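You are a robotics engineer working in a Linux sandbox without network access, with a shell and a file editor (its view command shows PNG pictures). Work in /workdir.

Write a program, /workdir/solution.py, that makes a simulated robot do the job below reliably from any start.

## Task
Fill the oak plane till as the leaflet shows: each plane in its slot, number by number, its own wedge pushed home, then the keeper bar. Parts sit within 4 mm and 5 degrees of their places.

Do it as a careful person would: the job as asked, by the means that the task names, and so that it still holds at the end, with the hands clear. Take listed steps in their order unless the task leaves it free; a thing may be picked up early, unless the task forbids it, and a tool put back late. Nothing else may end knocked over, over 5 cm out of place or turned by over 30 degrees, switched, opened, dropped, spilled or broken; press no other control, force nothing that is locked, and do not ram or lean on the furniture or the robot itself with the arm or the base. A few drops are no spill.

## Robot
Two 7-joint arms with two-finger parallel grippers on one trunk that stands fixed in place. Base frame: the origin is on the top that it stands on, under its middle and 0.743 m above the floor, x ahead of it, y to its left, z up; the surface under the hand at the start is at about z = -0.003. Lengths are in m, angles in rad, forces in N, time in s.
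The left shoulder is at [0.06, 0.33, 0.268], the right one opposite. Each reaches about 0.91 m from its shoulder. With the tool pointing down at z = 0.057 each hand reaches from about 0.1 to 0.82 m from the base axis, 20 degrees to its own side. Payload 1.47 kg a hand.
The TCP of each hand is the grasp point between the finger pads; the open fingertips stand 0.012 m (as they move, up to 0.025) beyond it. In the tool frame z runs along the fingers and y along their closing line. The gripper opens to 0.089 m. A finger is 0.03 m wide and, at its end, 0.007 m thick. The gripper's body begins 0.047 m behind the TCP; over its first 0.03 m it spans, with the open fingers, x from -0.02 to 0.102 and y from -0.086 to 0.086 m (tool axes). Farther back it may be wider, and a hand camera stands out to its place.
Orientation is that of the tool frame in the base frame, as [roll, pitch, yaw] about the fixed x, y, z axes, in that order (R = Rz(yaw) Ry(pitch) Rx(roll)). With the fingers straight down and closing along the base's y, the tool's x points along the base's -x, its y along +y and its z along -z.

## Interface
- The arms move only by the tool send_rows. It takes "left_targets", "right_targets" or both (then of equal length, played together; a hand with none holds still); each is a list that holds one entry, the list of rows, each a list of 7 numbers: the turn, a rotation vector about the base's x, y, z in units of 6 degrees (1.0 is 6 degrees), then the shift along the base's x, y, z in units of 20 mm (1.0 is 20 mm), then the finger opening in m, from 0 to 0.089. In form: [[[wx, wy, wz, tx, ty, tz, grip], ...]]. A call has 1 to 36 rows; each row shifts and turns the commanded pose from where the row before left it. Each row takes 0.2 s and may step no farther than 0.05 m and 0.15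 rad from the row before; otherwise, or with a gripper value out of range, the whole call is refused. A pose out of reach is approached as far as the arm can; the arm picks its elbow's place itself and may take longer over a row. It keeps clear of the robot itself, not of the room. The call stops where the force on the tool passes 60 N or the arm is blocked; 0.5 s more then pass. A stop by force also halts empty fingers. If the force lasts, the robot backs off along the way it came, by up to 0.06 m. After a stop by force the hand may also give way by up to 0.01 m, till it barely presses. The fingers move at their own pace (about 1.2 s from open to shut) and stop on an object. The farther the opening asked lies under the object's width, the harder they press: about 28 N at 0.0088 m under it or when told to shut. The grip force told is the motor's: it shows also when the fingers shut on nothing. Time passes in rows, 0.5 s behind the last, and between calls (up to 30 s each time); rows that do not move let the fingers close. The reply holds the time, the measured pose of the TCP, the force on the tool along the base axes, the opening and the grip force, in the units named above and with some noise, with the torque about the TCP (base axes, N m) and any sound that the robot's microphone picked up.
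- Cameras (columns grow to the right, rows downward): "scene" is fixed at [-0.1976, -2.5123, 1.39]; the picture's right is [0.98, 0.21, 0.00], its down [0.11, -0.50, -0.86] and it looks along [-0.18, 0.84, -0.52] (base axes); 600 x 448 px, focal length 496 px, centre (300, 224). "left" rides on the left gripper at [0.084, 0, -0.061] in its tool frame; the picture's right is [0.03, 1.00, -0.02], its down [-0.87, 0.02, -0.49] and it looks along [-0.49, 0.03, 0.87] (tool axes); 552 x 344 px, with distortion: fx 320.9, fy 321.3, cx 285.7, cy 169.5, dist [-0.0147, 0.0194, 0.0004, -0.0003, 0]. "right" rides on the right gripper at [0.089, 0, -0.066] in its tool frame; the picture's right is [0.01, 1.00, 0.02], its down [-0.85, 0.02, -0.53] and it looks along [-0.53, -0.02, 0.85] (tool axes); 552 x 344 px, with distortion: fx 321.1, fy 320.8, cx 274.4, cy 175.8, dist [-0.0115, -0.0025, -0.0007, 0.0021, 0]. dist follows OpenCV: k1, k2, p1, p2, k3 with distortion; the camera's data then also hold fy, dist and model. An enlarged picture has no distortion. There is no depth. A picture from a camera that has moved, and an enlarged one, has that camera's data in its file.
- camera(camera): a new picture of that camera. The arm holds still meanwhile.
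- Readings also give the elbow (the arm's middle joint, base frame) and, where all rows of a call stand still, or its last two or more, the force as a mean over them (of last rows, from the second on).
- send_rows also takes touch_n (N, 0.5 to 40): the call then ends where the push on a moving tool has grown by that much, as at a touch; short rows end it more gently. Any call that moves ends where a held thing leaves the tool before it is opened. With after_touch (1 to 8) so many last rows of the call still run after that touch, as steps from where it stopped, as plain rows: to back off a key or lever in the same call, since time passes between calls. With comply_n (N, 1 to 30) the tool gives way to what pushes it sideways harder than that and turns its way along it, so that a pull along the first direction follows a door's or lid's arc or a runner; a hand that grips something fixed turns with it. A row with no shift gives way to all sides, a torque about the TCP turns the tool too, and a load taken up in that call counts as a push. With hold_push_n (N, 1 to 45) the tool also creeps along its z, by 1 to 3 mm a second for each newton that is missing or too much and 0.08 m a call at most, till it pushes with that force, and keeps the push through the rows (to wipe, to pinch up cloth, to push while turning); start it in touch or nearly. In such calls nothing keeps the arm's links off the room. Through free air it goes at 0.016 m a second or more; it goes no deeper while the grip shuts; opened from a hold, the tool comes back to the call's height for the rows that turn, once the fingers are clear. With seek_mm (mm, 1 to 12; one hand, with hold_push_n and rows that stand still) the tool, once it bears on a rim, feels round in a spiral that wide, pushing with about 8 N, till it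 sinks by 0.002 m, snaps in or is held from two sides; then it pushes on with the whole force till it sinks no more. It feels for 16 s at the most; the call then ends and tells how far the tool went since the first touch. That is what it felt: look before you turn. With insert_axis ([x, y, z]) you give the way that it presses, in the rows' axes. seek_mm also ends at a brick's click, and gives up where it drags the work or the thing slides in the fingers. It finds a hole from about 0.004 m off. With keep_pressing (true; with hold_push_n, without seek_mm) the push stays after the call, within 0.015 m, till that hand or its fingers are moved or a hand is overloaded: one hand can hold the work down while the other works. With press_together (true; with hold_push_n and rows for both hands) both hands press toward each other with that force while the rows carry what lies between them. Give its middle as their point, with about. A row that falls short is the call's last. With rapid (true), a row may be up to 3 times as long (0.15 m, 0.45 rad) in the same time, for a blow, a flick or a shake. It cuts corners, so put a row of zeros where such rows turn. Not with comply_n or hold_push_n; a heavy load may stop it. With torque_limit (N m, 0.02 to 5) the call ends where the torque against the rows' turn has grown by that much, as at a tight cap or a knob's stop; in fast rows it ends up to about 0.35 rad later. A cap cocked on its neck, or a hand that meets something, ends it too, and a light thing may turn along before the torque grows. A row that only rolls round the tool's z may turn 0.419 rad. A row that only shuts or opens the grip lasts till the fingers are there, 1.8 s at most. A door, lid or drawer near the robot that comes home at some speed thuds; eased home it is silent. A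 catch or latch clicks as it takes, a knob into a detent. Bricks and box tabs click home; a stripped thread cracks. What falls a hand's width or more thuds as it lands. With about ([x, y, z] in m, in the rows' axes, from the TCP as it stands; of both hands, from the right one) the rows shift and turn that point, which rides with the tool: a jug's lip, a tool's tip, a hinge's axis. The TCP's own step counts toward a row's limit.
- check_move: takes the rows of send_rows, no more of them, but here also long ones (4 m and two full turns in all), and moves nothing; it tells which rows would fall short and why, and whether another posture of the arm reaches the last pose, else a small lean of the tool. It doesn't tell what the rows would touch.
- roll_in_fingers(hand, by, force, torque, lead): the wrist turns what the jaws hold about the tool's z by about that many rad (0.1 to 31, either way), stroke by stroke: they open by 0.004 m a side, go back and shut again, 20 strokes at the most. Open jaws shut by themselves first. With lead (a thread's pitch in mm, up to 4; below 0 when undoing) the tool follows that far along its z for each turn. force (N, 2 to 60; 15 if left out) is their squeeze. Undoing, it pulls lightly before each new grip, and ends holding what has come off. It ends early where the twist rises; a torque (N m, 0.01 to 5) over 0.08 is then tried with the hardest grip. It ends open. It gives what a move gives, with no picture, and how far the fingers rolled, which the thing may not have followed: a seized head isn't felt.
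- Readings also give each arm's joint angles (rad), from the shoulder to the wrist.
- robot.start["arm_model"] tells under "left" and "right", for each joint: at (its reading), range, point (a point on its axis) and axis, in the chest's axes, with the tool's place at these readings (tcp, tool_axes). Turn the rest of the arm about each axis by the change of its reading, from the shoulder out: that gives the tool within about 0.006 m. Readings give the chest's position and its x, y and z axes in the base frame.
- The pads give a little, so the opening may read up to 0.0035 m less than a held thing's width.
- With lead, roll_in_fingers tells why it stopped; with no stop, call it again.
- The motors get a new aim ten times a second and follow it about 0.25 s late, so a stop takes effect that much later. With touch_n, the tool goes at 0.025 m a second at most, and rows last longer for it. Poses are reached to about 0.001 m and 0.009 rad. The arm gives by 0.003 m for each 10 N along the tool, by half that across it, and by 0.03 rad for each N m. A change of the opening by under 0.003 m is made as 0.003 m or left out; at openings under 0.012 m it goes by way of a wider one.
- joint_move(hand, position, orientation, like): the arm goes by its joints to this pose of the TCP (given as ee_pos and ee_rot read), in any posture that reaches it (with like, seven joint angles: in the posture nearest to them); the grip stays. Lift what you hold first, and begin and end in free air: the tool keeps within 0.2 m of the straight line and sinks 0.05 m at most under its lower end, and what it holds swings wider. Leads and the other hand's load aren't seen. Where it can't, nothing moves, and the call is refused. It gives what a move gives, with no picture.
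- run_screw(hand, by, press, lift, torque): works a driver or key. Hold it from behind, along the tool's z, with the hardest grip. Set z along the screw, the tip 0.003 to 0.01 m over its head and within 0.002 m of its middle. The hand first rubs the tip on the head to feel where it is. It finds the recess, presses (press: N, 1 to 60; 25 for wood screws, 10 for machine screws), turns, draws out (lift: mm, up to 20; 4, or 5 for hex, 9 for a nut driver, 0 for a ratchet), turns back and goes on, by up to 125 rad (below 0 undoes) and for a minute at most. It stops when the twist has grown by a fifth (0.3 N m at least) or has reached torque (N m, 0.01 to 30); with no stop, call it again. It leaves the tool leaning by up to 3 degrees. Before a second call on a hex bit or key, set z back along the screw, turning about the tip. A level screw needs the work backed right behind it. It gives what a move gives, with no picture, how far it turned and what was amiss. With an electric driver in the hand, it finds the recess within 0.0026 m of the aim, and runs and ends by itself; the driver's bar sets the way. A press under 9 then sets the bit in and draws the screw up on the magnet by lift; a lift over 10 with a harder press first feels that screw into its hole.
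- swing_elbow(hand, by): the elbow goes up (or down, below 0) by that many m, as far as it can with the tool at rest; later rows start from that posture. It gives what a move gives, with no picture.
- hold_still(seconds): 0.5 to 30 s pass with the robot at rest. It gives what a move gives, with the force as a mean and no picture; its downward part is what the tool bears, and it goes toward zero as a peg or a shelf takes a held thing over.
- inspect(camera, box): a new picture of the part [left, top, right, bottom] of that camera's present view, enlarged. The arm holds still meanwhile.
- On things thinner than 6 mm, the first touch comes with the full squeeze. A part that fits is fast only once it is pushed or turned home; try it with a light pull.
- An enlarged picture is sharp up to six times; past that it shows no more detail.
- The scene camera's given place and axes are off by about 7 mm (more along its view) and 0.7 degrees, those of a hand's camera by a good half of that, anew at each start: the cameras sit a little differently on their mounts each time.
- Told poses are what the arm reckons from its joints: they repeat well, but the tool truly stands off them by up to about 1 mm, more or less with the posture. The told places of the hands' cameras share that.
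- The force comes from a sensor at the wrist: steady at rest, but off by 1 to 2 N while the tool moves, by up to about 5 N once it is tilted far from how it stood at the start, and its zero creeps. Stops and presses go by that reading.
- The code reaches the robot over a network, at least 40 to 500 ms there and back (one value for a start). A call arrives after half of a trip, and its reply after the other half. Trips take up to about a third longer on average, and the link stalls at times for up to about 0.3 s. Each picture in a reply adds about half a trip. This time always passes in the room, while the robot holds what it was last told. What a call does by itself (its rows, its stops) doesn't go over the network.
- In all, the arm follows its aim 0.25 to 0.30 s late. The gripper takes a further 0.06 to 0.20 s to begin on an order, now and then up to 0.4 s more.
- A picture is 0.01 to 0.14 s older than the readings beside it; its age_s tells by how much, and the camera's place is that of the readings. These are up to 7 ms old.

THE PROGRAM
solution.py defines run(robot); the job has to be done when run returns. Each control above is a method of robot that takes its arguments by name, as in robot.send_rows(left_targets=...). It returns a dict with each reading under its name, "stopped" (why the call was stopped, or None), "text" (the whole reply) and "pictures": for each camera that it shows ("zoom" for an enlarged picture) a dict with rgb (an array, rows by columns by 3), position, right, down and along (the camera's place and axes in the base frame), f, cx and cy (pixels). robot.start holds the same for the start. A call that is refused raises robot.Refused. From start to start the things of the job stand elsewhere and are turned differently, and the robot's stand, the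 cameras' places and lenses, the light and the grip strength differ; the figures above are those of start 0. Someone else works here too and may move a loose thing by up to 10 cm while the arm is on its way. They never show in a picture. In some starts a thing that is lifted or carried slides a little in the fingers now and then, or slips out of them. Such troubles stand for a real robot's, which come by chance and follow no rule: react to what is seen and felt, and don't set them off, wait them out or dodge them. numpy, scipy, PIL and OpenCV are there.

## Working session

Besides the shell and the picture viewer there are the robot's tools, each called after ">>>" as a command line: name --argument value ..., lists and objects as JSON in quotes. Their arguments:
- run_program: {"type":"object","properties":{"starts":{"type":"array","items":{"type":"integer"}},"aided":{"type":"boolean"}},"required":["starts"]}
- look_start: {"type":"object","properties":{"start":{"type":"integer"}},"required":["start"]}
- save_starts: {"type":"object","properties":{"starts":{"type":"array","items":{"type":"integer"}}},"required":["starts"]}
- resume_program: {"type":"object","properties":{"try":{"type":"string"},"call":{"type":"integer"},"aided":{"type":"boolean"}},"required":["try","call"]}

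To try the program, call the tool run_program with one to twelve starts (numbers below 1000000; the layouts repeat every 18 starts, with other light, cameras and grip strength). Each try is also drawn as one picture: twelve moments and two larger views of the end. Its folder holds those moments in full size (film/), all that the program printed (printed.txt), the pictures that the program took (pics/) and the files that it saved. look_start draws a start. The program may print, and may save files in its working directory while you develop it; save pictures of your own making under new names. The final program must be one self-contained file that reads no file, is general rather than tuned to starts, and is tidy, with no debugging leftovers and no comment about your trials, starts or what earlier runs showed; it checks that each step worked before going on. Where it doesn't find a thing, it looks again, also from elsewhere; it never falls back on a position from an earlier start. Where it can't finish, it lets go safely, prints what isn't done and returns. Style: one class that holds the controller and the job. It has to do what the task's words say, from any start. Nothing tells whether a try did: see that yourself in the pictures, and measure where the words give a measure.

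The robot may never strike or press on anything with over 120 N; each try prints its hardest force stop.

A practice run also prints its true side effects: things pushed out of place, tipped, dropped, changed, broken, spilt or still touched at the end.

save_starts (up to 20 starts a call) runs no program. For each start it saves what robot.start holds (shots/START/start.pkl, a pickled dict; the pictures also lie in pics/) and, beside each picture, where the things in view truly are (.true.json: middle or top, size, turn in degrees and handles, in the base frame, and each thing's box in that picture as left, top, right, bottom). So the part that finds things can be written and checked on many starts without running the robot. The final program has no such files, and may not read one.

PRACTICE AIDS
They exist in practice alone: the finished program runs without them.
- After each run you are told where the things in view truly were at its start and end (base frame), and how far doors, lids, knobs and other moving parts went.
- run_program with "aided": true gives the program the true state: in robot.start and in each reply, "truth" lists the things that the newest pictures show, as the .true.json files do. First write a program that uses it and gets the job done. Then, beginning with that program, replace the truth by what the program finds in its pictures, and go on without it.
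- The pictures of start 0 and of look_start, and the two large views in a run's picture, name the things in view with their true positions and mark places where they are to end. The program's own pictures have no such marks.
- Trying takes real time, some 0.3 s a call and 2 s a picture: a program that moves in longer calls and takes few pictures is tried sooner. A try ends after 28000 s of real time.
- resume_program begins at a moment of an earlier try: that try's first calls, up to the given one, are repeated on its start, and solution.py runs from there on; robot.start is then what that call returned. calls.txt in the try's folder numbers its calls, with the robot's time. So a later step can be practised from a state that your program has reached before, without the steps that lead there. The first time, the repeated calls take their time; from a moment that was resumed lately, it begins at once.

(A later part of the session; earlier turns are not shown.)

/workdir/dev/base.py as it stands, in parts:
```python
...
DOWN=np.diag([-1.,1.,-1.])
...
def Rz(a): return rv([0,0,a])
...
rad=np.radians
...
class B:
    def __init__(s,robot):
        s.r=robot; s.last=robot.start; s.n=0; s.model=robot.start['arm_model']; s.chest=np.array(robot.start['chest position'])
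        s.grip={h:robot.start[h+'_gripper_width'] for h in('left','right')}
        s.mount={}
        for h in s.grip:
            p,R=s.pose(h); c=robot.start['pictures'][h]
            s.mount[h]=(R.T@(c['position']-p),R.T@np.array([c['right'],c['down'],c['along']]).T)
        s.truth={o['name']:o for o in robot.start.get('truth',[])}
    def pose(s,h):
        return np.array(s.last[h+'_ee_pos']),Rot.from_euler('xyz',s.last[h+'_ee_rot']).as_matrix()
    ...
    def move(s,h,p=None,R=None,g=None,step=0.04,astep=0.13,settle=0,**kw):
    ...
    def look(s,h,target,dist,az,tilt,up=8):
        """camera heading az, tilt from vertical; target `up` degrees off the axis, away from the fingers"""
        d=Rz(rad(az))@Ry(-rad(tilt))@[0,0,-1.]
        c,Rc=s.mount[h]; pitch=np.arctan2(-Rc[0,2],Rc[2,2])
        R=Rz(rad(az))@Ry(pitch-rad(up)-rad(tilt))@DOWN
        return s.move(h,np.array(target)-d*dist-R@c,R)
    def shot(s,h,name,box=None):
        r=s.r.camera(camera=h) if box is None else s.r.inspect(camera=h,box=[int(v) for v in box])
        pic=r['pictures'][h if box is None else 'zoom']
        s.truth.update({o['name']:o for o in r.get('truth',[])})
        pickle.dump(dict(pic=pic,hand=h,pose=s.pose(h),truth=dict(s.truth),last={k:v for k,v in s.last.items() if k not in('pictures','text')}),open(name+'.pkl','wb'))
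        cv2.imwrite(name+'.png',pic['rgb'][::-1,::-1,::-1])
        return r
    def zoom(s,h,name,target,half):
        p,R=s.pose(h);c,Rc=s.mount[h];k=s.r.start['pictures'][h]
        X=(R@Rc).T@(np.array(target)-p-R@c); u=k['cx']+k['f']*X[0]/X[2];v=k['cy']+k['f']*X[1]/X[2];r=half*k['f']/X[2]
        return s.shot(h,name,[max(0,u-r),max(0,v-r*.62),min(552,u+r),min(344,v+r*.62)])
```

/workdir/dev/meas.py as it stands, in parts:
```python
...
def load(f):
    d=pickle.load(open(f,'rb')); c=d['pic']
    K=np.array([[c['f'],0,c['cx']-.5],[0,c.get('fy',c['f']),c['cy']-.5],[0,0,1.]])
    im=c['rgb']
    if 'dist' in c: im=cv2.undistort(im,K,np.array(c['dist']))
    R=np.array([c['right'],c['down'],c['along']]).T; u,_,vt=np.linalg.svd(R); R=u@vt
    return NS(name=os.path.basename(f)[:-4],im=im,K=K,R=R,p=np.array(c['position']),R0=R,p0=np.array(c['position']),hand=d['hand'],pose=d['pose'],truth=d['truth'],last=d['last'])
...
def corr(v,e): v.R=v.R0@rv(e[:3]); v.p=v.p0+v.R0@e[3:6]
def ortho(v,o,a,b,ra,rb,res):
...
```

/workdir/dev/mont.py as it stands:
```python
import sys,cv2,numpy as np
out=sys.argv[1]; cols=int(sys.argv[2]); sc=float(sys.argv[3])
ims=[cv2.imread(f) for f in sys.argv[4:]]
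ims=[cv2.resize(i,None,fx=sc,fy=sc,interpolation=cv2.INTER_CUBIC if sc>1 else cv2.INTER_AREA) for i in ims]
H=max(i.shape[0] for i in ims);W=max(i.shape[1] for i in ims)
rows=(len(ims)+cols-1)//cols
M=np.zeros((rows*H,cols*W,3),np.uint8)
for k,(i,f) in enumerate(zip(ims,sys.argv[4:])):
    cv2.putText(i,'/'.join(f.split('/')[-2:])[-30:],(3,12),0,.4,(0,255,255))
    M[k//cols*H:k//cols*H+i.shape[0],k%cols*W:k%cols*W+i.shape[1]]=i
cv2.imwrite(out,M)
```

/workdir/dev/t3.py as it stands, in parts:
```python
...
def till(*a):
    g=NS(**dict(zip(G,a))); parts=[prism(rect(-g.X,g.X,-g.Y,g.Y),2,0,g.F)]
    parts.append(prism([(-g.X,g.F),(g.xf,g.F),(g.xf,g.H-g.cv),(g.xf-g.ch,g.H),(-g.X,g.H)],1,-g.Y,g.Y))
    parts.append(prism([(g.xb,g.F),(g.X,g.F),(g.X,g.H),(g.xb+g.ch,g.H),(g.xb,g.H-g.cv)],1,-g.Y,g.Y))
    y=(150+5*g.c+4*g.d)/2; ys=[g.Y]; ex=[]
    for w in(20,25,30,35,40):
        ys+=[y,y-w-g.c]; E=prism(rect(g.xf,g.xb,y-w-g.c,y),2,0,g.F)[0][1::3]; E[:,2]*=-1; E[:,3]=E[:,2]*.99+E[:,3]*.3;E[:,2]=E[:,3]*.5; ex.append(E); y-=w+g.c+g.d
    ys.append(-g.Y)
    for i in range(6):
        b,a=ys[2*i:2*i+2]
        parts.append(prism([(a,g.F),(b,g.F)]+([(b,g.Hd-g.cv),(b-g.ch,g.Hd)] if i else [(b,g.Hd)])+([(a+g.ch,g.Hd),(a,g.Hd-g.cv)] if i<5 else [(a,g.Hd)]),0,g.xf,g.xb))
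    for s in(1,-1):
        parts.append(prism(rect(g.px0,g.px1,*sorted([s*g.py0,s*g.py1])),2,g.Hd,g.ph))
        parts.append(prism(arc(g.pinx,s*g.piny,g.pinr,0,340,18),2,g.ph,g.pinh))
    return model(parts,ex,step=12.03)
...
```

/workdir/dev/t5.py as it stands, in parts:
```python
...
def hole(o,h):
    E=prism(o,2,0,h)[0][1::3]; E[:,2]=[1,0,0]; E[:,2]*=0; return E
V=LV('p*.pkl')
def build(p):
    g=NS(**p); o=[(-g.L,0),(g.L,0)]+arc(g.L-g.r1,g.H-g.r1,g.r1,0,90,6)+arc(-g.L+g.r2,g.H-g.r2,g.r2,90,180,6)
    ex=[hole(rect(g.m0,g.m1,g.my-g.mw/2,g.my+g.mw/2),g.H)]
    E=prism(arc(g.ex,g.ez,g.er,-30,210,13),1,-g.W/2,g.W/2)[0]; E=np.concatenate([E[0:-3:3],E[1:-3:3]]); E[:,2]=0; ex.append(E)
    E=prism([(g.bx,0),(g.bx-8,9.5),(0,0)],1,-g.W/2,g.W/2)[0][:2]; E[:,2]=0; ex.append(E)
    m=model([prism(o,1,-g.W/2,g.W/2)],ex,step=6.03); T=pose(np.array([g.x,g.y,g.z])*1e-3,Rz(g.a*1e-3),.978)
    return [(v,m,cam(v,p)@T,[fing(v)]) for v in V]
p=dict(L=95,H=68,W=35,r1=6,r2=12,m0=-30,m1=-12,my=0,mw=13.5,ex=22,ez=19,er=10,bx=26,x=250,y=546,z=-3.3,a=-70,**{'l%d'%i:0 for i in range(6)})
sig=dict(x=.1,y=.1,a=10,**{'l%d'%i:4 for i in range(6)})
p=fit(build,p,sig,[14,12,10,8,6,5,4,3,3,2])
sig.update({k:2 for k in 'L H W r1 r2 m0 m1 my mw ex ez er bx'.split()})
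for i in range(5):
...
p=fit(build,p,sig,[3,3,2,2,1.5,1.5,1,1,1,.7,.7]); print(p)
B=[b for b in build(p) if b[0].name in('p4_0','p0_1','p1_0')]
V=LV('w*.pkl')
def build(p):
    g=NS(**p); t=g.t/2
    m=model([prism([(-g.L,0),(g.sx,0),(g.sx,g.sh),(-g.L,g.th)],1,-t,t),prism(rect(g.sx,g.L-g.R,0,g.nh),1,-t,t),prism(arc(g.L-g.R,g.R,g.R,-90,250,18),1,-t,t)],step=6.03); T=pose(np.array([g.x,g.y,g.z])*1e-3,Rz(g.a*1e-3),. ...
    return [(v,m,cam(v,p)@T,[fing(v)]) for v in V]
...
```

View /workdir/pics/m1.png

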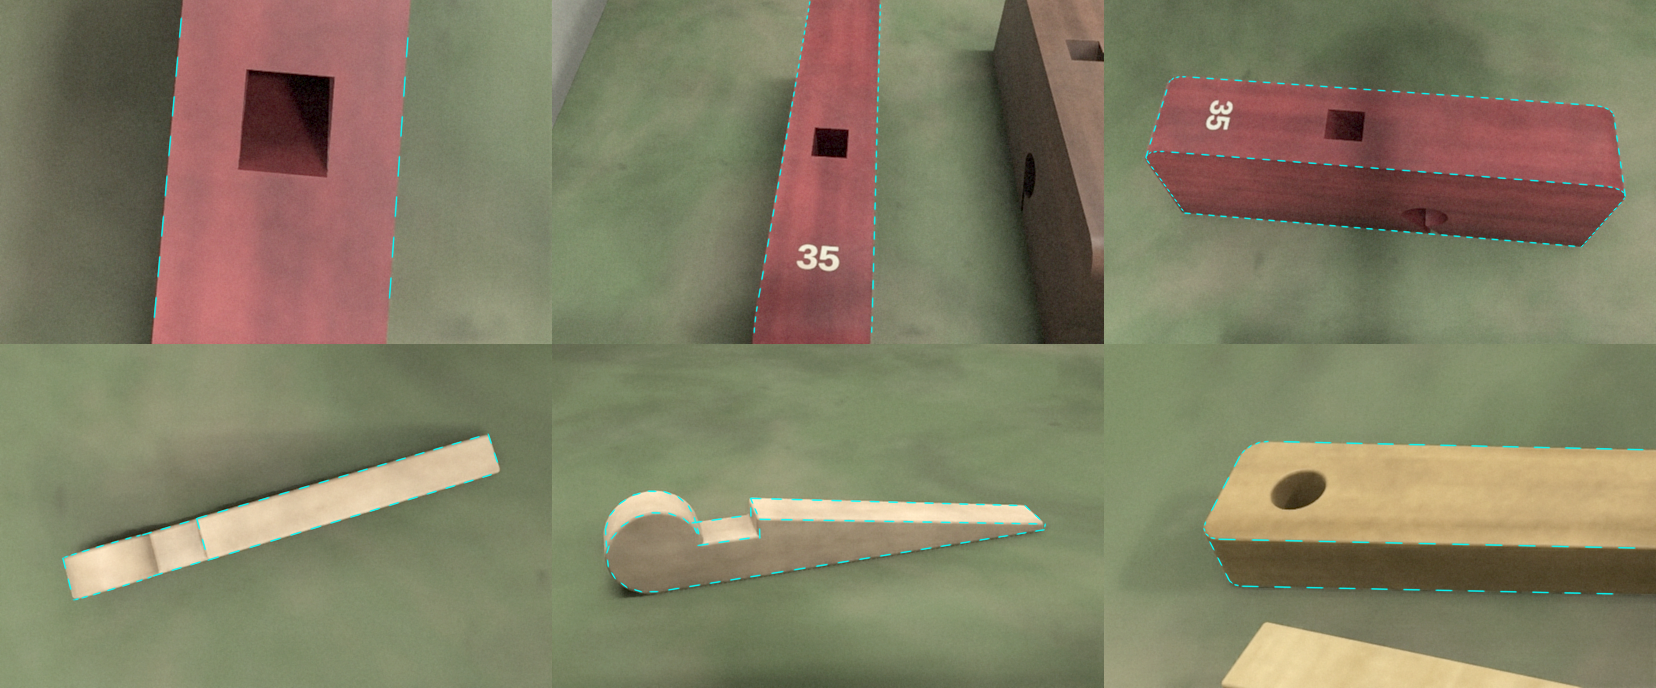

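```bash
cd /workdir && python3 - <<'E'
s=open('/workdir/dev/t5.py').read()
s=s.replace("E[:,2]=[1,0,0]; E[:,2]*=0; return E","E[:,2]=E[:,3]*.5; return E").replace("E[:,2]=0; ex","E[:,2]=E[:,3]*.5; ex").replace("r1=6,r2=12,m0=-30,m1=-12","r1=10,r2=10,m0=-24,m1=-9").replace("ex=22,ez=19,er=10,bx=26","ex=22,ez=17,er=10,bx=27")
s=s.replace("sig=dict(x=.1,y=.1,a=10,**{'l%d'%i:4 for i in range(6)})","sig=dict(x=.1,y=.1,a=10,**{'l%d'%i:4 if i<5 else 8 for i in range(6)})").replace("'L H W r1","'H W r1")
s=s.replace("B=[b for b in build(p) if b[0].name in('p4_0','p0_1','p1_0')]","""B=[b for b in build(p) if b[0].name in('p4_0','p0_1','p1_0')]
v=load('runs/003_start0/p2z.pkl'.replace('p2z','p2z_'));corr(v,np.array([p['l%d'%i] for i in range(6)])*1e-3)
U=lambda a:np.array([np.cos(a),np.sin(a),0]);a=p['a']*1e-3
cv2.imwrite('pics/m2.png',ortho(v,np.array([p['x'],p['y'],p['z']])*1e-3+U(a+np.pi/2)*.0171,U(a)*.978,np.array([0,0,.978]),(-.03,.05),(-.005,.04),.00012))
""")
open('/workdir/dev/t5.py','w').write(s)
import pickle
r=pickle.load(open('/workdir/runs/003_start0/p2z.pkl','rb'))
pickle.dump(dict(pic=r['pictures']['zoom'],hand='left',pose=None,truth=None,last=None),open('/workdir/runs/003_start0/p2z_.pkl','wb'))
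E
python3 dev/t5.py | grep med | sed -n '2p;6p'
```

```text
med 0.181 1141 x=250.73(0.10) y=545.87(0.05) a=-66.80(3.18) l0=2.70(1.74) l1=-2.30(2.06) l2=5.47(2.90) l3=2.46(0.47) l4=-3.87(0.44) l5=-12.86(1.14) H=67.99(0.25) W=35.20(0.15) r1=14.08(1.22) r2=7.61(1.16) m0=-23.99(0.16) m1=-8.79(0.12) my=-0.01(0.03) mw=13.62(0.08) ex=20.05(0.72) ez=19.31(1.06) er=12.15(0.98) bx=27.10(1.89)
med 0.186 661 x=291.83(0.16) y=-363.27(0.19) a=366.24(0.24) z=-3.96(0.39) L=143.94(0.21) W=12.00(0.03) R=3.90(0.18) H=13.57(0.11) hx=130.05(0.19) hr=4.88(0.03)
```

View /workdir/pics/m2.png

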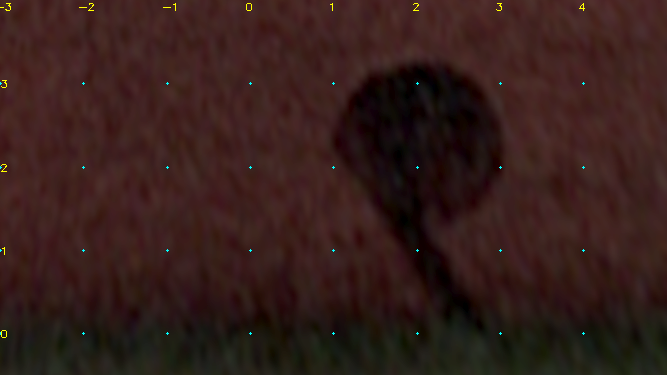

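```bash
cd /workdir
cat dev/base.py > solution.py; cat >> solution.py <<'E'
def tiles(b,h,n):
    b.shot(h,n)
    for j,(u,v) in enumerate([(0,0),(260,0),(0,162),(260,162)]): b.shot(h,n+'_%d'%j,[u,v,u+292,v+182])
def run(robot):
    import builtins; global print
    print=lambda *a:None
    b=B(robot); y0=b.pose('left')[0][1]
    for h in('right','left'):
        b.shot(h,h[0]+'s'); p,R=b.pose(h)
        for j,y in enumerate((.046,-.046)): b.zoom(h,h[0]+'f%d'%j,p+R@[0.008,y,0.002],.033)
    h='right'; p,R=b.pose(h); b.move(h,[.37,p[1],.35])
    for i,y in enumerate([.1,-.07,-.24,-.41]):
        b.look(h,[.36,y,0],.42,-90,0,up=4)
        tiles(b,h,'r%d'%i) if i in(1,2) else b.shot(h,'r%d'%i)
    h='left'; p,R=b.pose(h)
    for i,y in enumerate([min(y0,.44),.28,.12]):
        b.look(h,[.34,y,0],.43,-90,0,up=4); b.shot(h,'l%d'%i)
    if y0>.5: b.look(h,[.34,min(y0,.62),0],.43,-90,0,up=4); b.shot(h,'l3')
    else: b.look(h,[.34,y0,0],.43,-90,0,up=4)
    b.move(h,[.33,.36,.33],Rz(rad(-90))@DOWN)
    t=b.truth['oak plane till']['centre']; h='right'
    b.look(h,[t[0],t[1],0],.38,-180,5,up=6); b.shot(h,'r4')
    b.move(h,g=0.,settle=1); p,R=b.pose(h); b.zoom(h,'rf2',p+R@[0.012,0,0.012],.033)
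E
```

```text
(no output)
```

>>> run_program --starts '[0,1,2,3,4,5]' --aided true

```text
start 0: the program ran to its end; ended at 31 s after 36 calls; force stops 0; side effects: none; picture: runs/006_start0/film.png
truly, at the start (base frame, m): black plane middle [0.351, 0.301, 0.03], turned 174.0 degrees; black wedge middle [0.312, -0.105, 0.016], turned -171.0 degrees; orange plane middle [0.35, 0.249, 0.03], turned -179.0 degrees; orange wedge middle [0.332, -0.239, 0.016], turned -171.0 degrees; cream plane middle [0.28, 0.379, 0.03], turned -8.0 degrees; cream wedge middle [0.522, -0.169, 0.008], turned 102.0 degrees; red plane middle [0.25, 0.546, 0.03], turned 176.0 degrees; red wedge middle [0.325, -0.194, 0.016], turned -171.0 degrees; brown plane middle [0.277, 0.437, 0.03], turned -4.0 degrees; brown wedge middle [0.319, -0.15, 0.016], turned -171.0 degrees; keeper bar middle [0.292, -0.364, 0.003], turned 21.0 degrees; oak plane till middle [0.351, 0.079, 0.051], turned -88.0 degrees; leaflet middle [0.61, 0.17, 0.129], turned -78.0 degrees; wedge rest middle [0.323, -0.194, 0.004], turned -81.0 degrees
truly, at the end (base frame, m): black plane middle [0.351, 0.301, 0.03], turned 174.0 degrees; black wedge middle [0.312, -0.105, 0.016], turned -171.0 degrees; orange plane middle [0.35, 0.249, 0.03], turned -179.0 degrees; orange wedge middle [0.332, -0.239, 0.016], turned -171.0 degrees; cream plane middle [0.28, 0.379, 0.03], turned -8.0 degrees; cream wedge middle [0.522, -0.169, 0.008], turned 102.0 degrees; red plane middle [0.25, 0.546, 0.03], turned 176.0 degrees; red wedge middle [0.325, -0.194, 0.016], turned -171.0 degrees; brown plane middle [0.277, 0.437, 0.03], turned -4.0 degrees; brown wedge middle [0.319, -0.15, 0.016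], turned -171.0 degrees; keeper bar middle [0.292, -0.364, 0.003], turned 21.0 degrees; oak plane till middle [0.351, 0.079, 0.051], turned -88.0 degrees; leaflet middle [0.61, 0.17, 0.129], turned -78.0 degrees; wedge rest middle [0.323, -0.194, 0.004], turned -81.0 degrees

start 1: the program ran to its end; ended at 34 s after 36 calls; force stops 0; side effects: none; picture: runs/006_start1/film.png
truly, at the start (base frame, m): black plane middle [0.257, 0.421, 0.025], turned 174.0 degrees; black wedge middle [0.341, -0.109, 0.012], turned 172.0 degrees; orange plane middle [0.289, 0.268, 0.025], turned 176.0 degrees; orange wedge middle [0.323, -0.234, 0.012], turned 172.0 degrees; cream plane middle [0.252, 0.485, 0.025], turned 5.0 degrees; cream wedge middle [0.329, -0.192, 0.012], turned 172.0 degrees; red plane middle [0.348, 0.579, 0.025], turned -5.0 degrees; red wedge middle [0.317, -0.275, 0.012], turned 172.0 degrees; brown plane middle [0.284, 0.344, 0.025], turned -171.0 degrees; brown wedge middle [0.335, -0.151, 0.012], turned 172.0 degrees; keeper bar middle [0.282, -0.402, -0.001], turned 136.0 degrees; leaflet middle [0.588, 0.021, 0.125], turned -100.0 degrees; oak plane till middle [0.34, 0.072, 0.046], turned -94.0 degrees; wedge rest middle [0.327, -0.192, 0.0], turned -98.0 degrees
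truly, at the end (base frame, m): black plane middle [0.257, 0.421, 0.025], turned 174.0 degrees; black wedge middle [0.341, -0.109, 0.012], turned 172.0 degrees; orange plane middle [0.289, 0.268, 0.025], turned 176.0 degrees; orange wedge middle [0.323, -0.234, 0.012], turned 172.0 degrees; cream plane middle [0.252, 0.485, 0.025], turned 5.0 degrees; cream wedge middle [0.329, -0.192, 0.012], turned 172.0 degrees; red plane middle [0.348, 0.579, 0.025], turned -5.0 degrees; red wedge middle [0.317, -0.275, 0.012], turned 172.0 degrees; brown plane middle [0.284, 0.344, 0.025], turned -171.0 degrees; brown wedge middle [0.335, -0.151, 0.012], turned 172.0 degrees; keeper bar middle [0.282, -0.402, -0.001], turned 136.0 degrees; oak plane till middle [0.34, 0.072, 0.046], turned -94.0 degrees; leaflet middle [0.588, 0.021, 0.125], turned -100.0 degrees; wedge rest middle [0.327, -0.192, 0.0], turned -98.0 degrees

start 2: the program ran to its end; ended at 40 s after 36 calls; force stops 0; side effects: none; picture: runs/006_start2/film.png
truly, at the start (base frame, m): black plane middle [0.209, 0.568, 0.031], turned 27.0 degrees; black wedge middle [0.464, -0.181, 0.01], turned 83.0 degrees; orange plane middle [0.314, 0.324, 0.031], turned 14.0 degrees; orange wedge middle [0.303, -0.107, 0.018], turned 179.0 degrees; cream plane middle [0.324, 0.458, 0.031], turned -178.0 degrees; cream wedge middle [0.3, -0.282, 0.018], turned 179.0 degrees; red plane middle [0.276, 0.243, 0.031], turned 15.0 degrees; red wedge middle [0.301, -0.195, 0.018], turned 179.0 degrees; brown plane middle [0.323, 0.397, 0.031], turned 178.0 degrees; brown wedge middle [0.302, -0.151, 0.018], turned 179.0 degrees; keeper bar middle [0.26, -0.468, 0.005], turned 170.0 degrees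; leaflet middle [0.564, 0.154, 0.132], turned -76.0 degrees; oak plane till middle [0.321, 0.072, 0.051], turned -84.0 degrees
truly, at the end (base frame, m): black plane middle [0.209, 0.568, 0.031], turned 27.0 degrees; black wedge middle [0.464, -0.181, 0.01], turned 83.0 degrees; orange plane middle [0.314, 0.324, 0.031], turned 14.0 degrees; orange wedge middle [0.303, -0.107, 0.018], turned 179.0 degrees; cream plane middle [0.324, 0.458, 0.031], turned -178.0 degrees; cream wedge middle [0.3, -0.282, 0.018], turned 179.0 degrees; red plane middle [0.276, 0.243, 0.031], turned 15.0 degrees; red wedge middle [0.301, -0.195, 0.018], turned 179.0 degrees; brown plane middle [0.323, 0.397, 0.031], turned 178.0 degrees; brown wedge middle [0.302, -0.151, 0.018], turned 179.0 degrees; keeper bar middle [0.26, -0.468, 0.005], turned 170.0 degrees; oak plane till middle [0.321, 0.072, 0.051], turned -84.0 degrees; leaflet middle [0.564, 0.154, 0.132], turned -76.0 degrees; wedge rest middle [0.299, -0.194, 0.006], turned -91.0 degrees

start 3: the program ran to its end; ended at 34 s after 36 calls; force stops 0; side effects: none; picture: runs/006_start3/film.png
truly, at the start (base frame, m): black plane middle [0.44, 0.542, 0.036], turned -49.0 degrees; black wedge middle [0.326, -0.277, 0.019], turned 178.0 degrees; orange plane middle [0.341, 0.227, 0.036], turned -179.0 degrees; orange wedge middle [0.332, -0.145, 0.019], turned 178.0 degrees; cream plane middle [0.322, 0.285, 0.036], turned 177.0 degrees; cream wedge middle [0.447, -0.264, 0.012], turned 108.0 degrees; red plane middle [0.292, 0.437, 0.036], turned 4.0 degrees; red wedge middle [0.328, -0.233, 0.019], turned 178.0 degrees; brown plane middle [0.418, 0.341, 0.036], turned 175.0 degrees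; brown wedge middle [0.33, -0.189, 0.019], turned 178.0 degrees; keeper bar middle [0.386, -0.445, 0.007], turned -16.0 degrees; leaflet middle [0.583, 0.051, 0.132], turned -91.0 degrees; oak plane till middle [0.334, 0.042, 0.06], turned -92.0 degrees
truly, at the end (base frame, m): black plane middle [0.44, 0.542, 0.036], turned -49.0 degrees; black wedge middle [0.326, -0.277, 0.019], turned 178.0 degrees; orange plane middle [0.341, 0.227, 0.036], turned -179.0 degrees; orange wedge middle [0.332, -0.145, 0.019], turned 178.0 degrees; cream plane middle [0.322, 0.285, 0.036], turned 177.0 degrees; cream wedge middle [0.447, -0.264, 0.012], turned 108.0 degrees; red plane middle [0.292, 0.437, 0.036], turned 4.0 degrees; red wedge middle [0.328, -0.233, 0.019], turned 178.0 degrees; brown plane middle [0.418, 0.341, 0.036], turned 175.0 degrees; brown wedge middle [0.33, -0.189, 0.019], turned 178.0 degrees; keeper bar middle [0.386, -0.445, 0.007], turned -16.0 degrees; oak plane till middle [0.334, 0.042, 0.06], turned -92.0 degrees; leaflet middle [0.583, 0.051, 0.132], turned -91.0 degrees; wedge rest middle [0.326, -0.233, 0.006], turned -92.0 degrees

start 4: the program ran to its end; ended at 36 s after 36 calls; force stops 0; side effects: none; picture: runs/006_start4/film.png
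truly, at the start (base frame, m): black plane middle [0.321, 0.365, 0.026], turned -4.0 degrees; black wedge middle [0.227, -0.14, 0.012], turned 14.0 degrees; orange plane middle [0.409, 0.663, 0.026], turned -144.0 degrees; orange wedge middle [0.197, -0.017, 0.012], turned 14.0 degrees; cream plane middle [0.43, 0.474, 0.026], turned -10.0 degrees; cream wedge middle [0.237, -0.181, 0.012], turned 14.0 degrees; red plane middle [0.36, 0.556, 0.026], turned 173.0 degrees; red wedge middle [0.439, -0.126, 0.005], turned 94.0 degrees; brown plane middle [0.274, 0.449, 0.026], turned 163.0 degrees; brown wedge middle [0.207, -0.058, 0.012], turned 14.0 degrees; keeper bar middle [0.465, -0.332, 0.0], turned -142.0 degrees; oak plane till middle [0.344, 0.184, 0.048], turned -95.0 degrees; leaflet middle [0.596, 0.209, 0.126], turned -89.0 degrees; wedge rest middle [0.215, -0.098, 0.0], turned -76.0 degrees
truly, at the end (base frame, m): black plane middle [0.321, 0.365, 0.026], turned -4.0 degrees; black wedge middle [0.227, -0.14, 0.012], turned 14.0 degrees; orange plane middle [0.409, 0.663, 0.026], turned -144.0 degrees; orange wedge middle [0.197, -0.017, 0.012], turned 14.0 degrees; cream plane middle [0.43, 0.474, 0.026], turned -10.0 degrees; cream wedge middle [0.237, -0.181, 0.012], turned 14.0 degrees; red plane middle [0.36, 0.556, 0.026], turned 173.0 degrees; red wedge middle [0.439, -0.126, 0.005], turned 94.0 degrees; brown plane middle [0.274, 0.449, 0.026], turned 163.0 degrees; brown wedge middle [0.207, -0.058, 0.012], turned 14.0 degrees; oak plane till middle [0.344, 0.184, 0.048], turned -95.0 degrees; leaflet middle [0.596, 0.209, 0.126], turned -89.0 degrees; wedge rest middle [0.215, -0.098, 0.0], turned -76.0 degrees

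start 5: the program ran to its end; ended at 43 s after 36 calls; force stops 0; side effects: none; picture: runs/006_start5/film.png
truly, at the start (base frame, m): black plane middle [0.275, 0.498, 0.035], turned 169.0 degrees; black wedge middle [0.33, -0.309, 0.019], turned -177.0 degrees; orange plane middle [0.278, 0.201, 0.035], turned 173.0 degrees; orange wedge middle [0.425, -0.261, 0.011], turned 92.0 degrees; cream plane middle [0.303, 0.358, 0.035], turned 178.0 degrees; cream wedge middle [0.467, -0.367, 0.011], turned 164.0 degrees; red plane middle [0.37, 0.417, 0.035], turned -177.0 degrees; red wedge middle [0.328, -0.268, 0.019], turned -177.0 degrees; brown plane middle [0.328, 0.288, 0.035], turned 178.0 degrees; brown wedge middle [0.326, -0.227, 0.019], turned -177.0 degrees; keeper bar middle [0.257, -0.546, 0.006], turned -179.0 degrees; leaflet middle [0.596, 0.011, 0.131], turned -91.0 degrees; oak plane till middle [0.309, 0.007, 0.059], turned -87.0 degrees; wedge rest middle [0.325, -0.268, 0.005], turned -87.0 degrees
truly, at the end (base frame, m): black plane middle [0.275, 0.498, 0.035], turned 169.0 degrees; black wedge middle [0.33, -0.309, 0.019], turned -177.0 degrees; orange plane middle [0.278, 0.201, 0.035], turned 173.0 degrees; orange wedge middle [0.425, -0.261, 0.011], turned 92.0 degrees; cream plane middle [0.303, 0.358, 0.035], turned 178.0 degrees; cream wedge middle [0.467, -0.367, 0.011], turned 164.0 degrees; red plane middle [0.37, 0.417, 0.035], turned -177.0 degrees; red wedge middle [0.328, -0.268, 0.019], turned -177.0 degrees; brown plane middle [0.328, 0.288, 0.035], turned 178.0 degrees; brown wedge middle [0.326, -0.227, 0.019], turned -177.0 degrees; keeper bar middle [0.257, -0.546, 0.006], turned -179.0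 degrees; oak plane till middle [0.309, 0.007, 0.059], turned -87.0 degrees; leaflet middle [0.596, 0.011, 0.131], turned -91.0 degrees; wedge rest middle [0.325, -0.268, 0.005], turned -87.0 degrees
```

```bash
cd /workdir; ls runs; python3 dev/mont.py pics/m1.png 3 1 runs/*_start0/rf?.png runs/*_start5/r[12].png runs/*_start5/l0.png runs/*_start1/r[12].png runs/*_start1/l0.png
```

```text
002_start1
003_start0
005_start0
006_start0
006_start1
006_start2
006_start3
006_start4
006_start5
```

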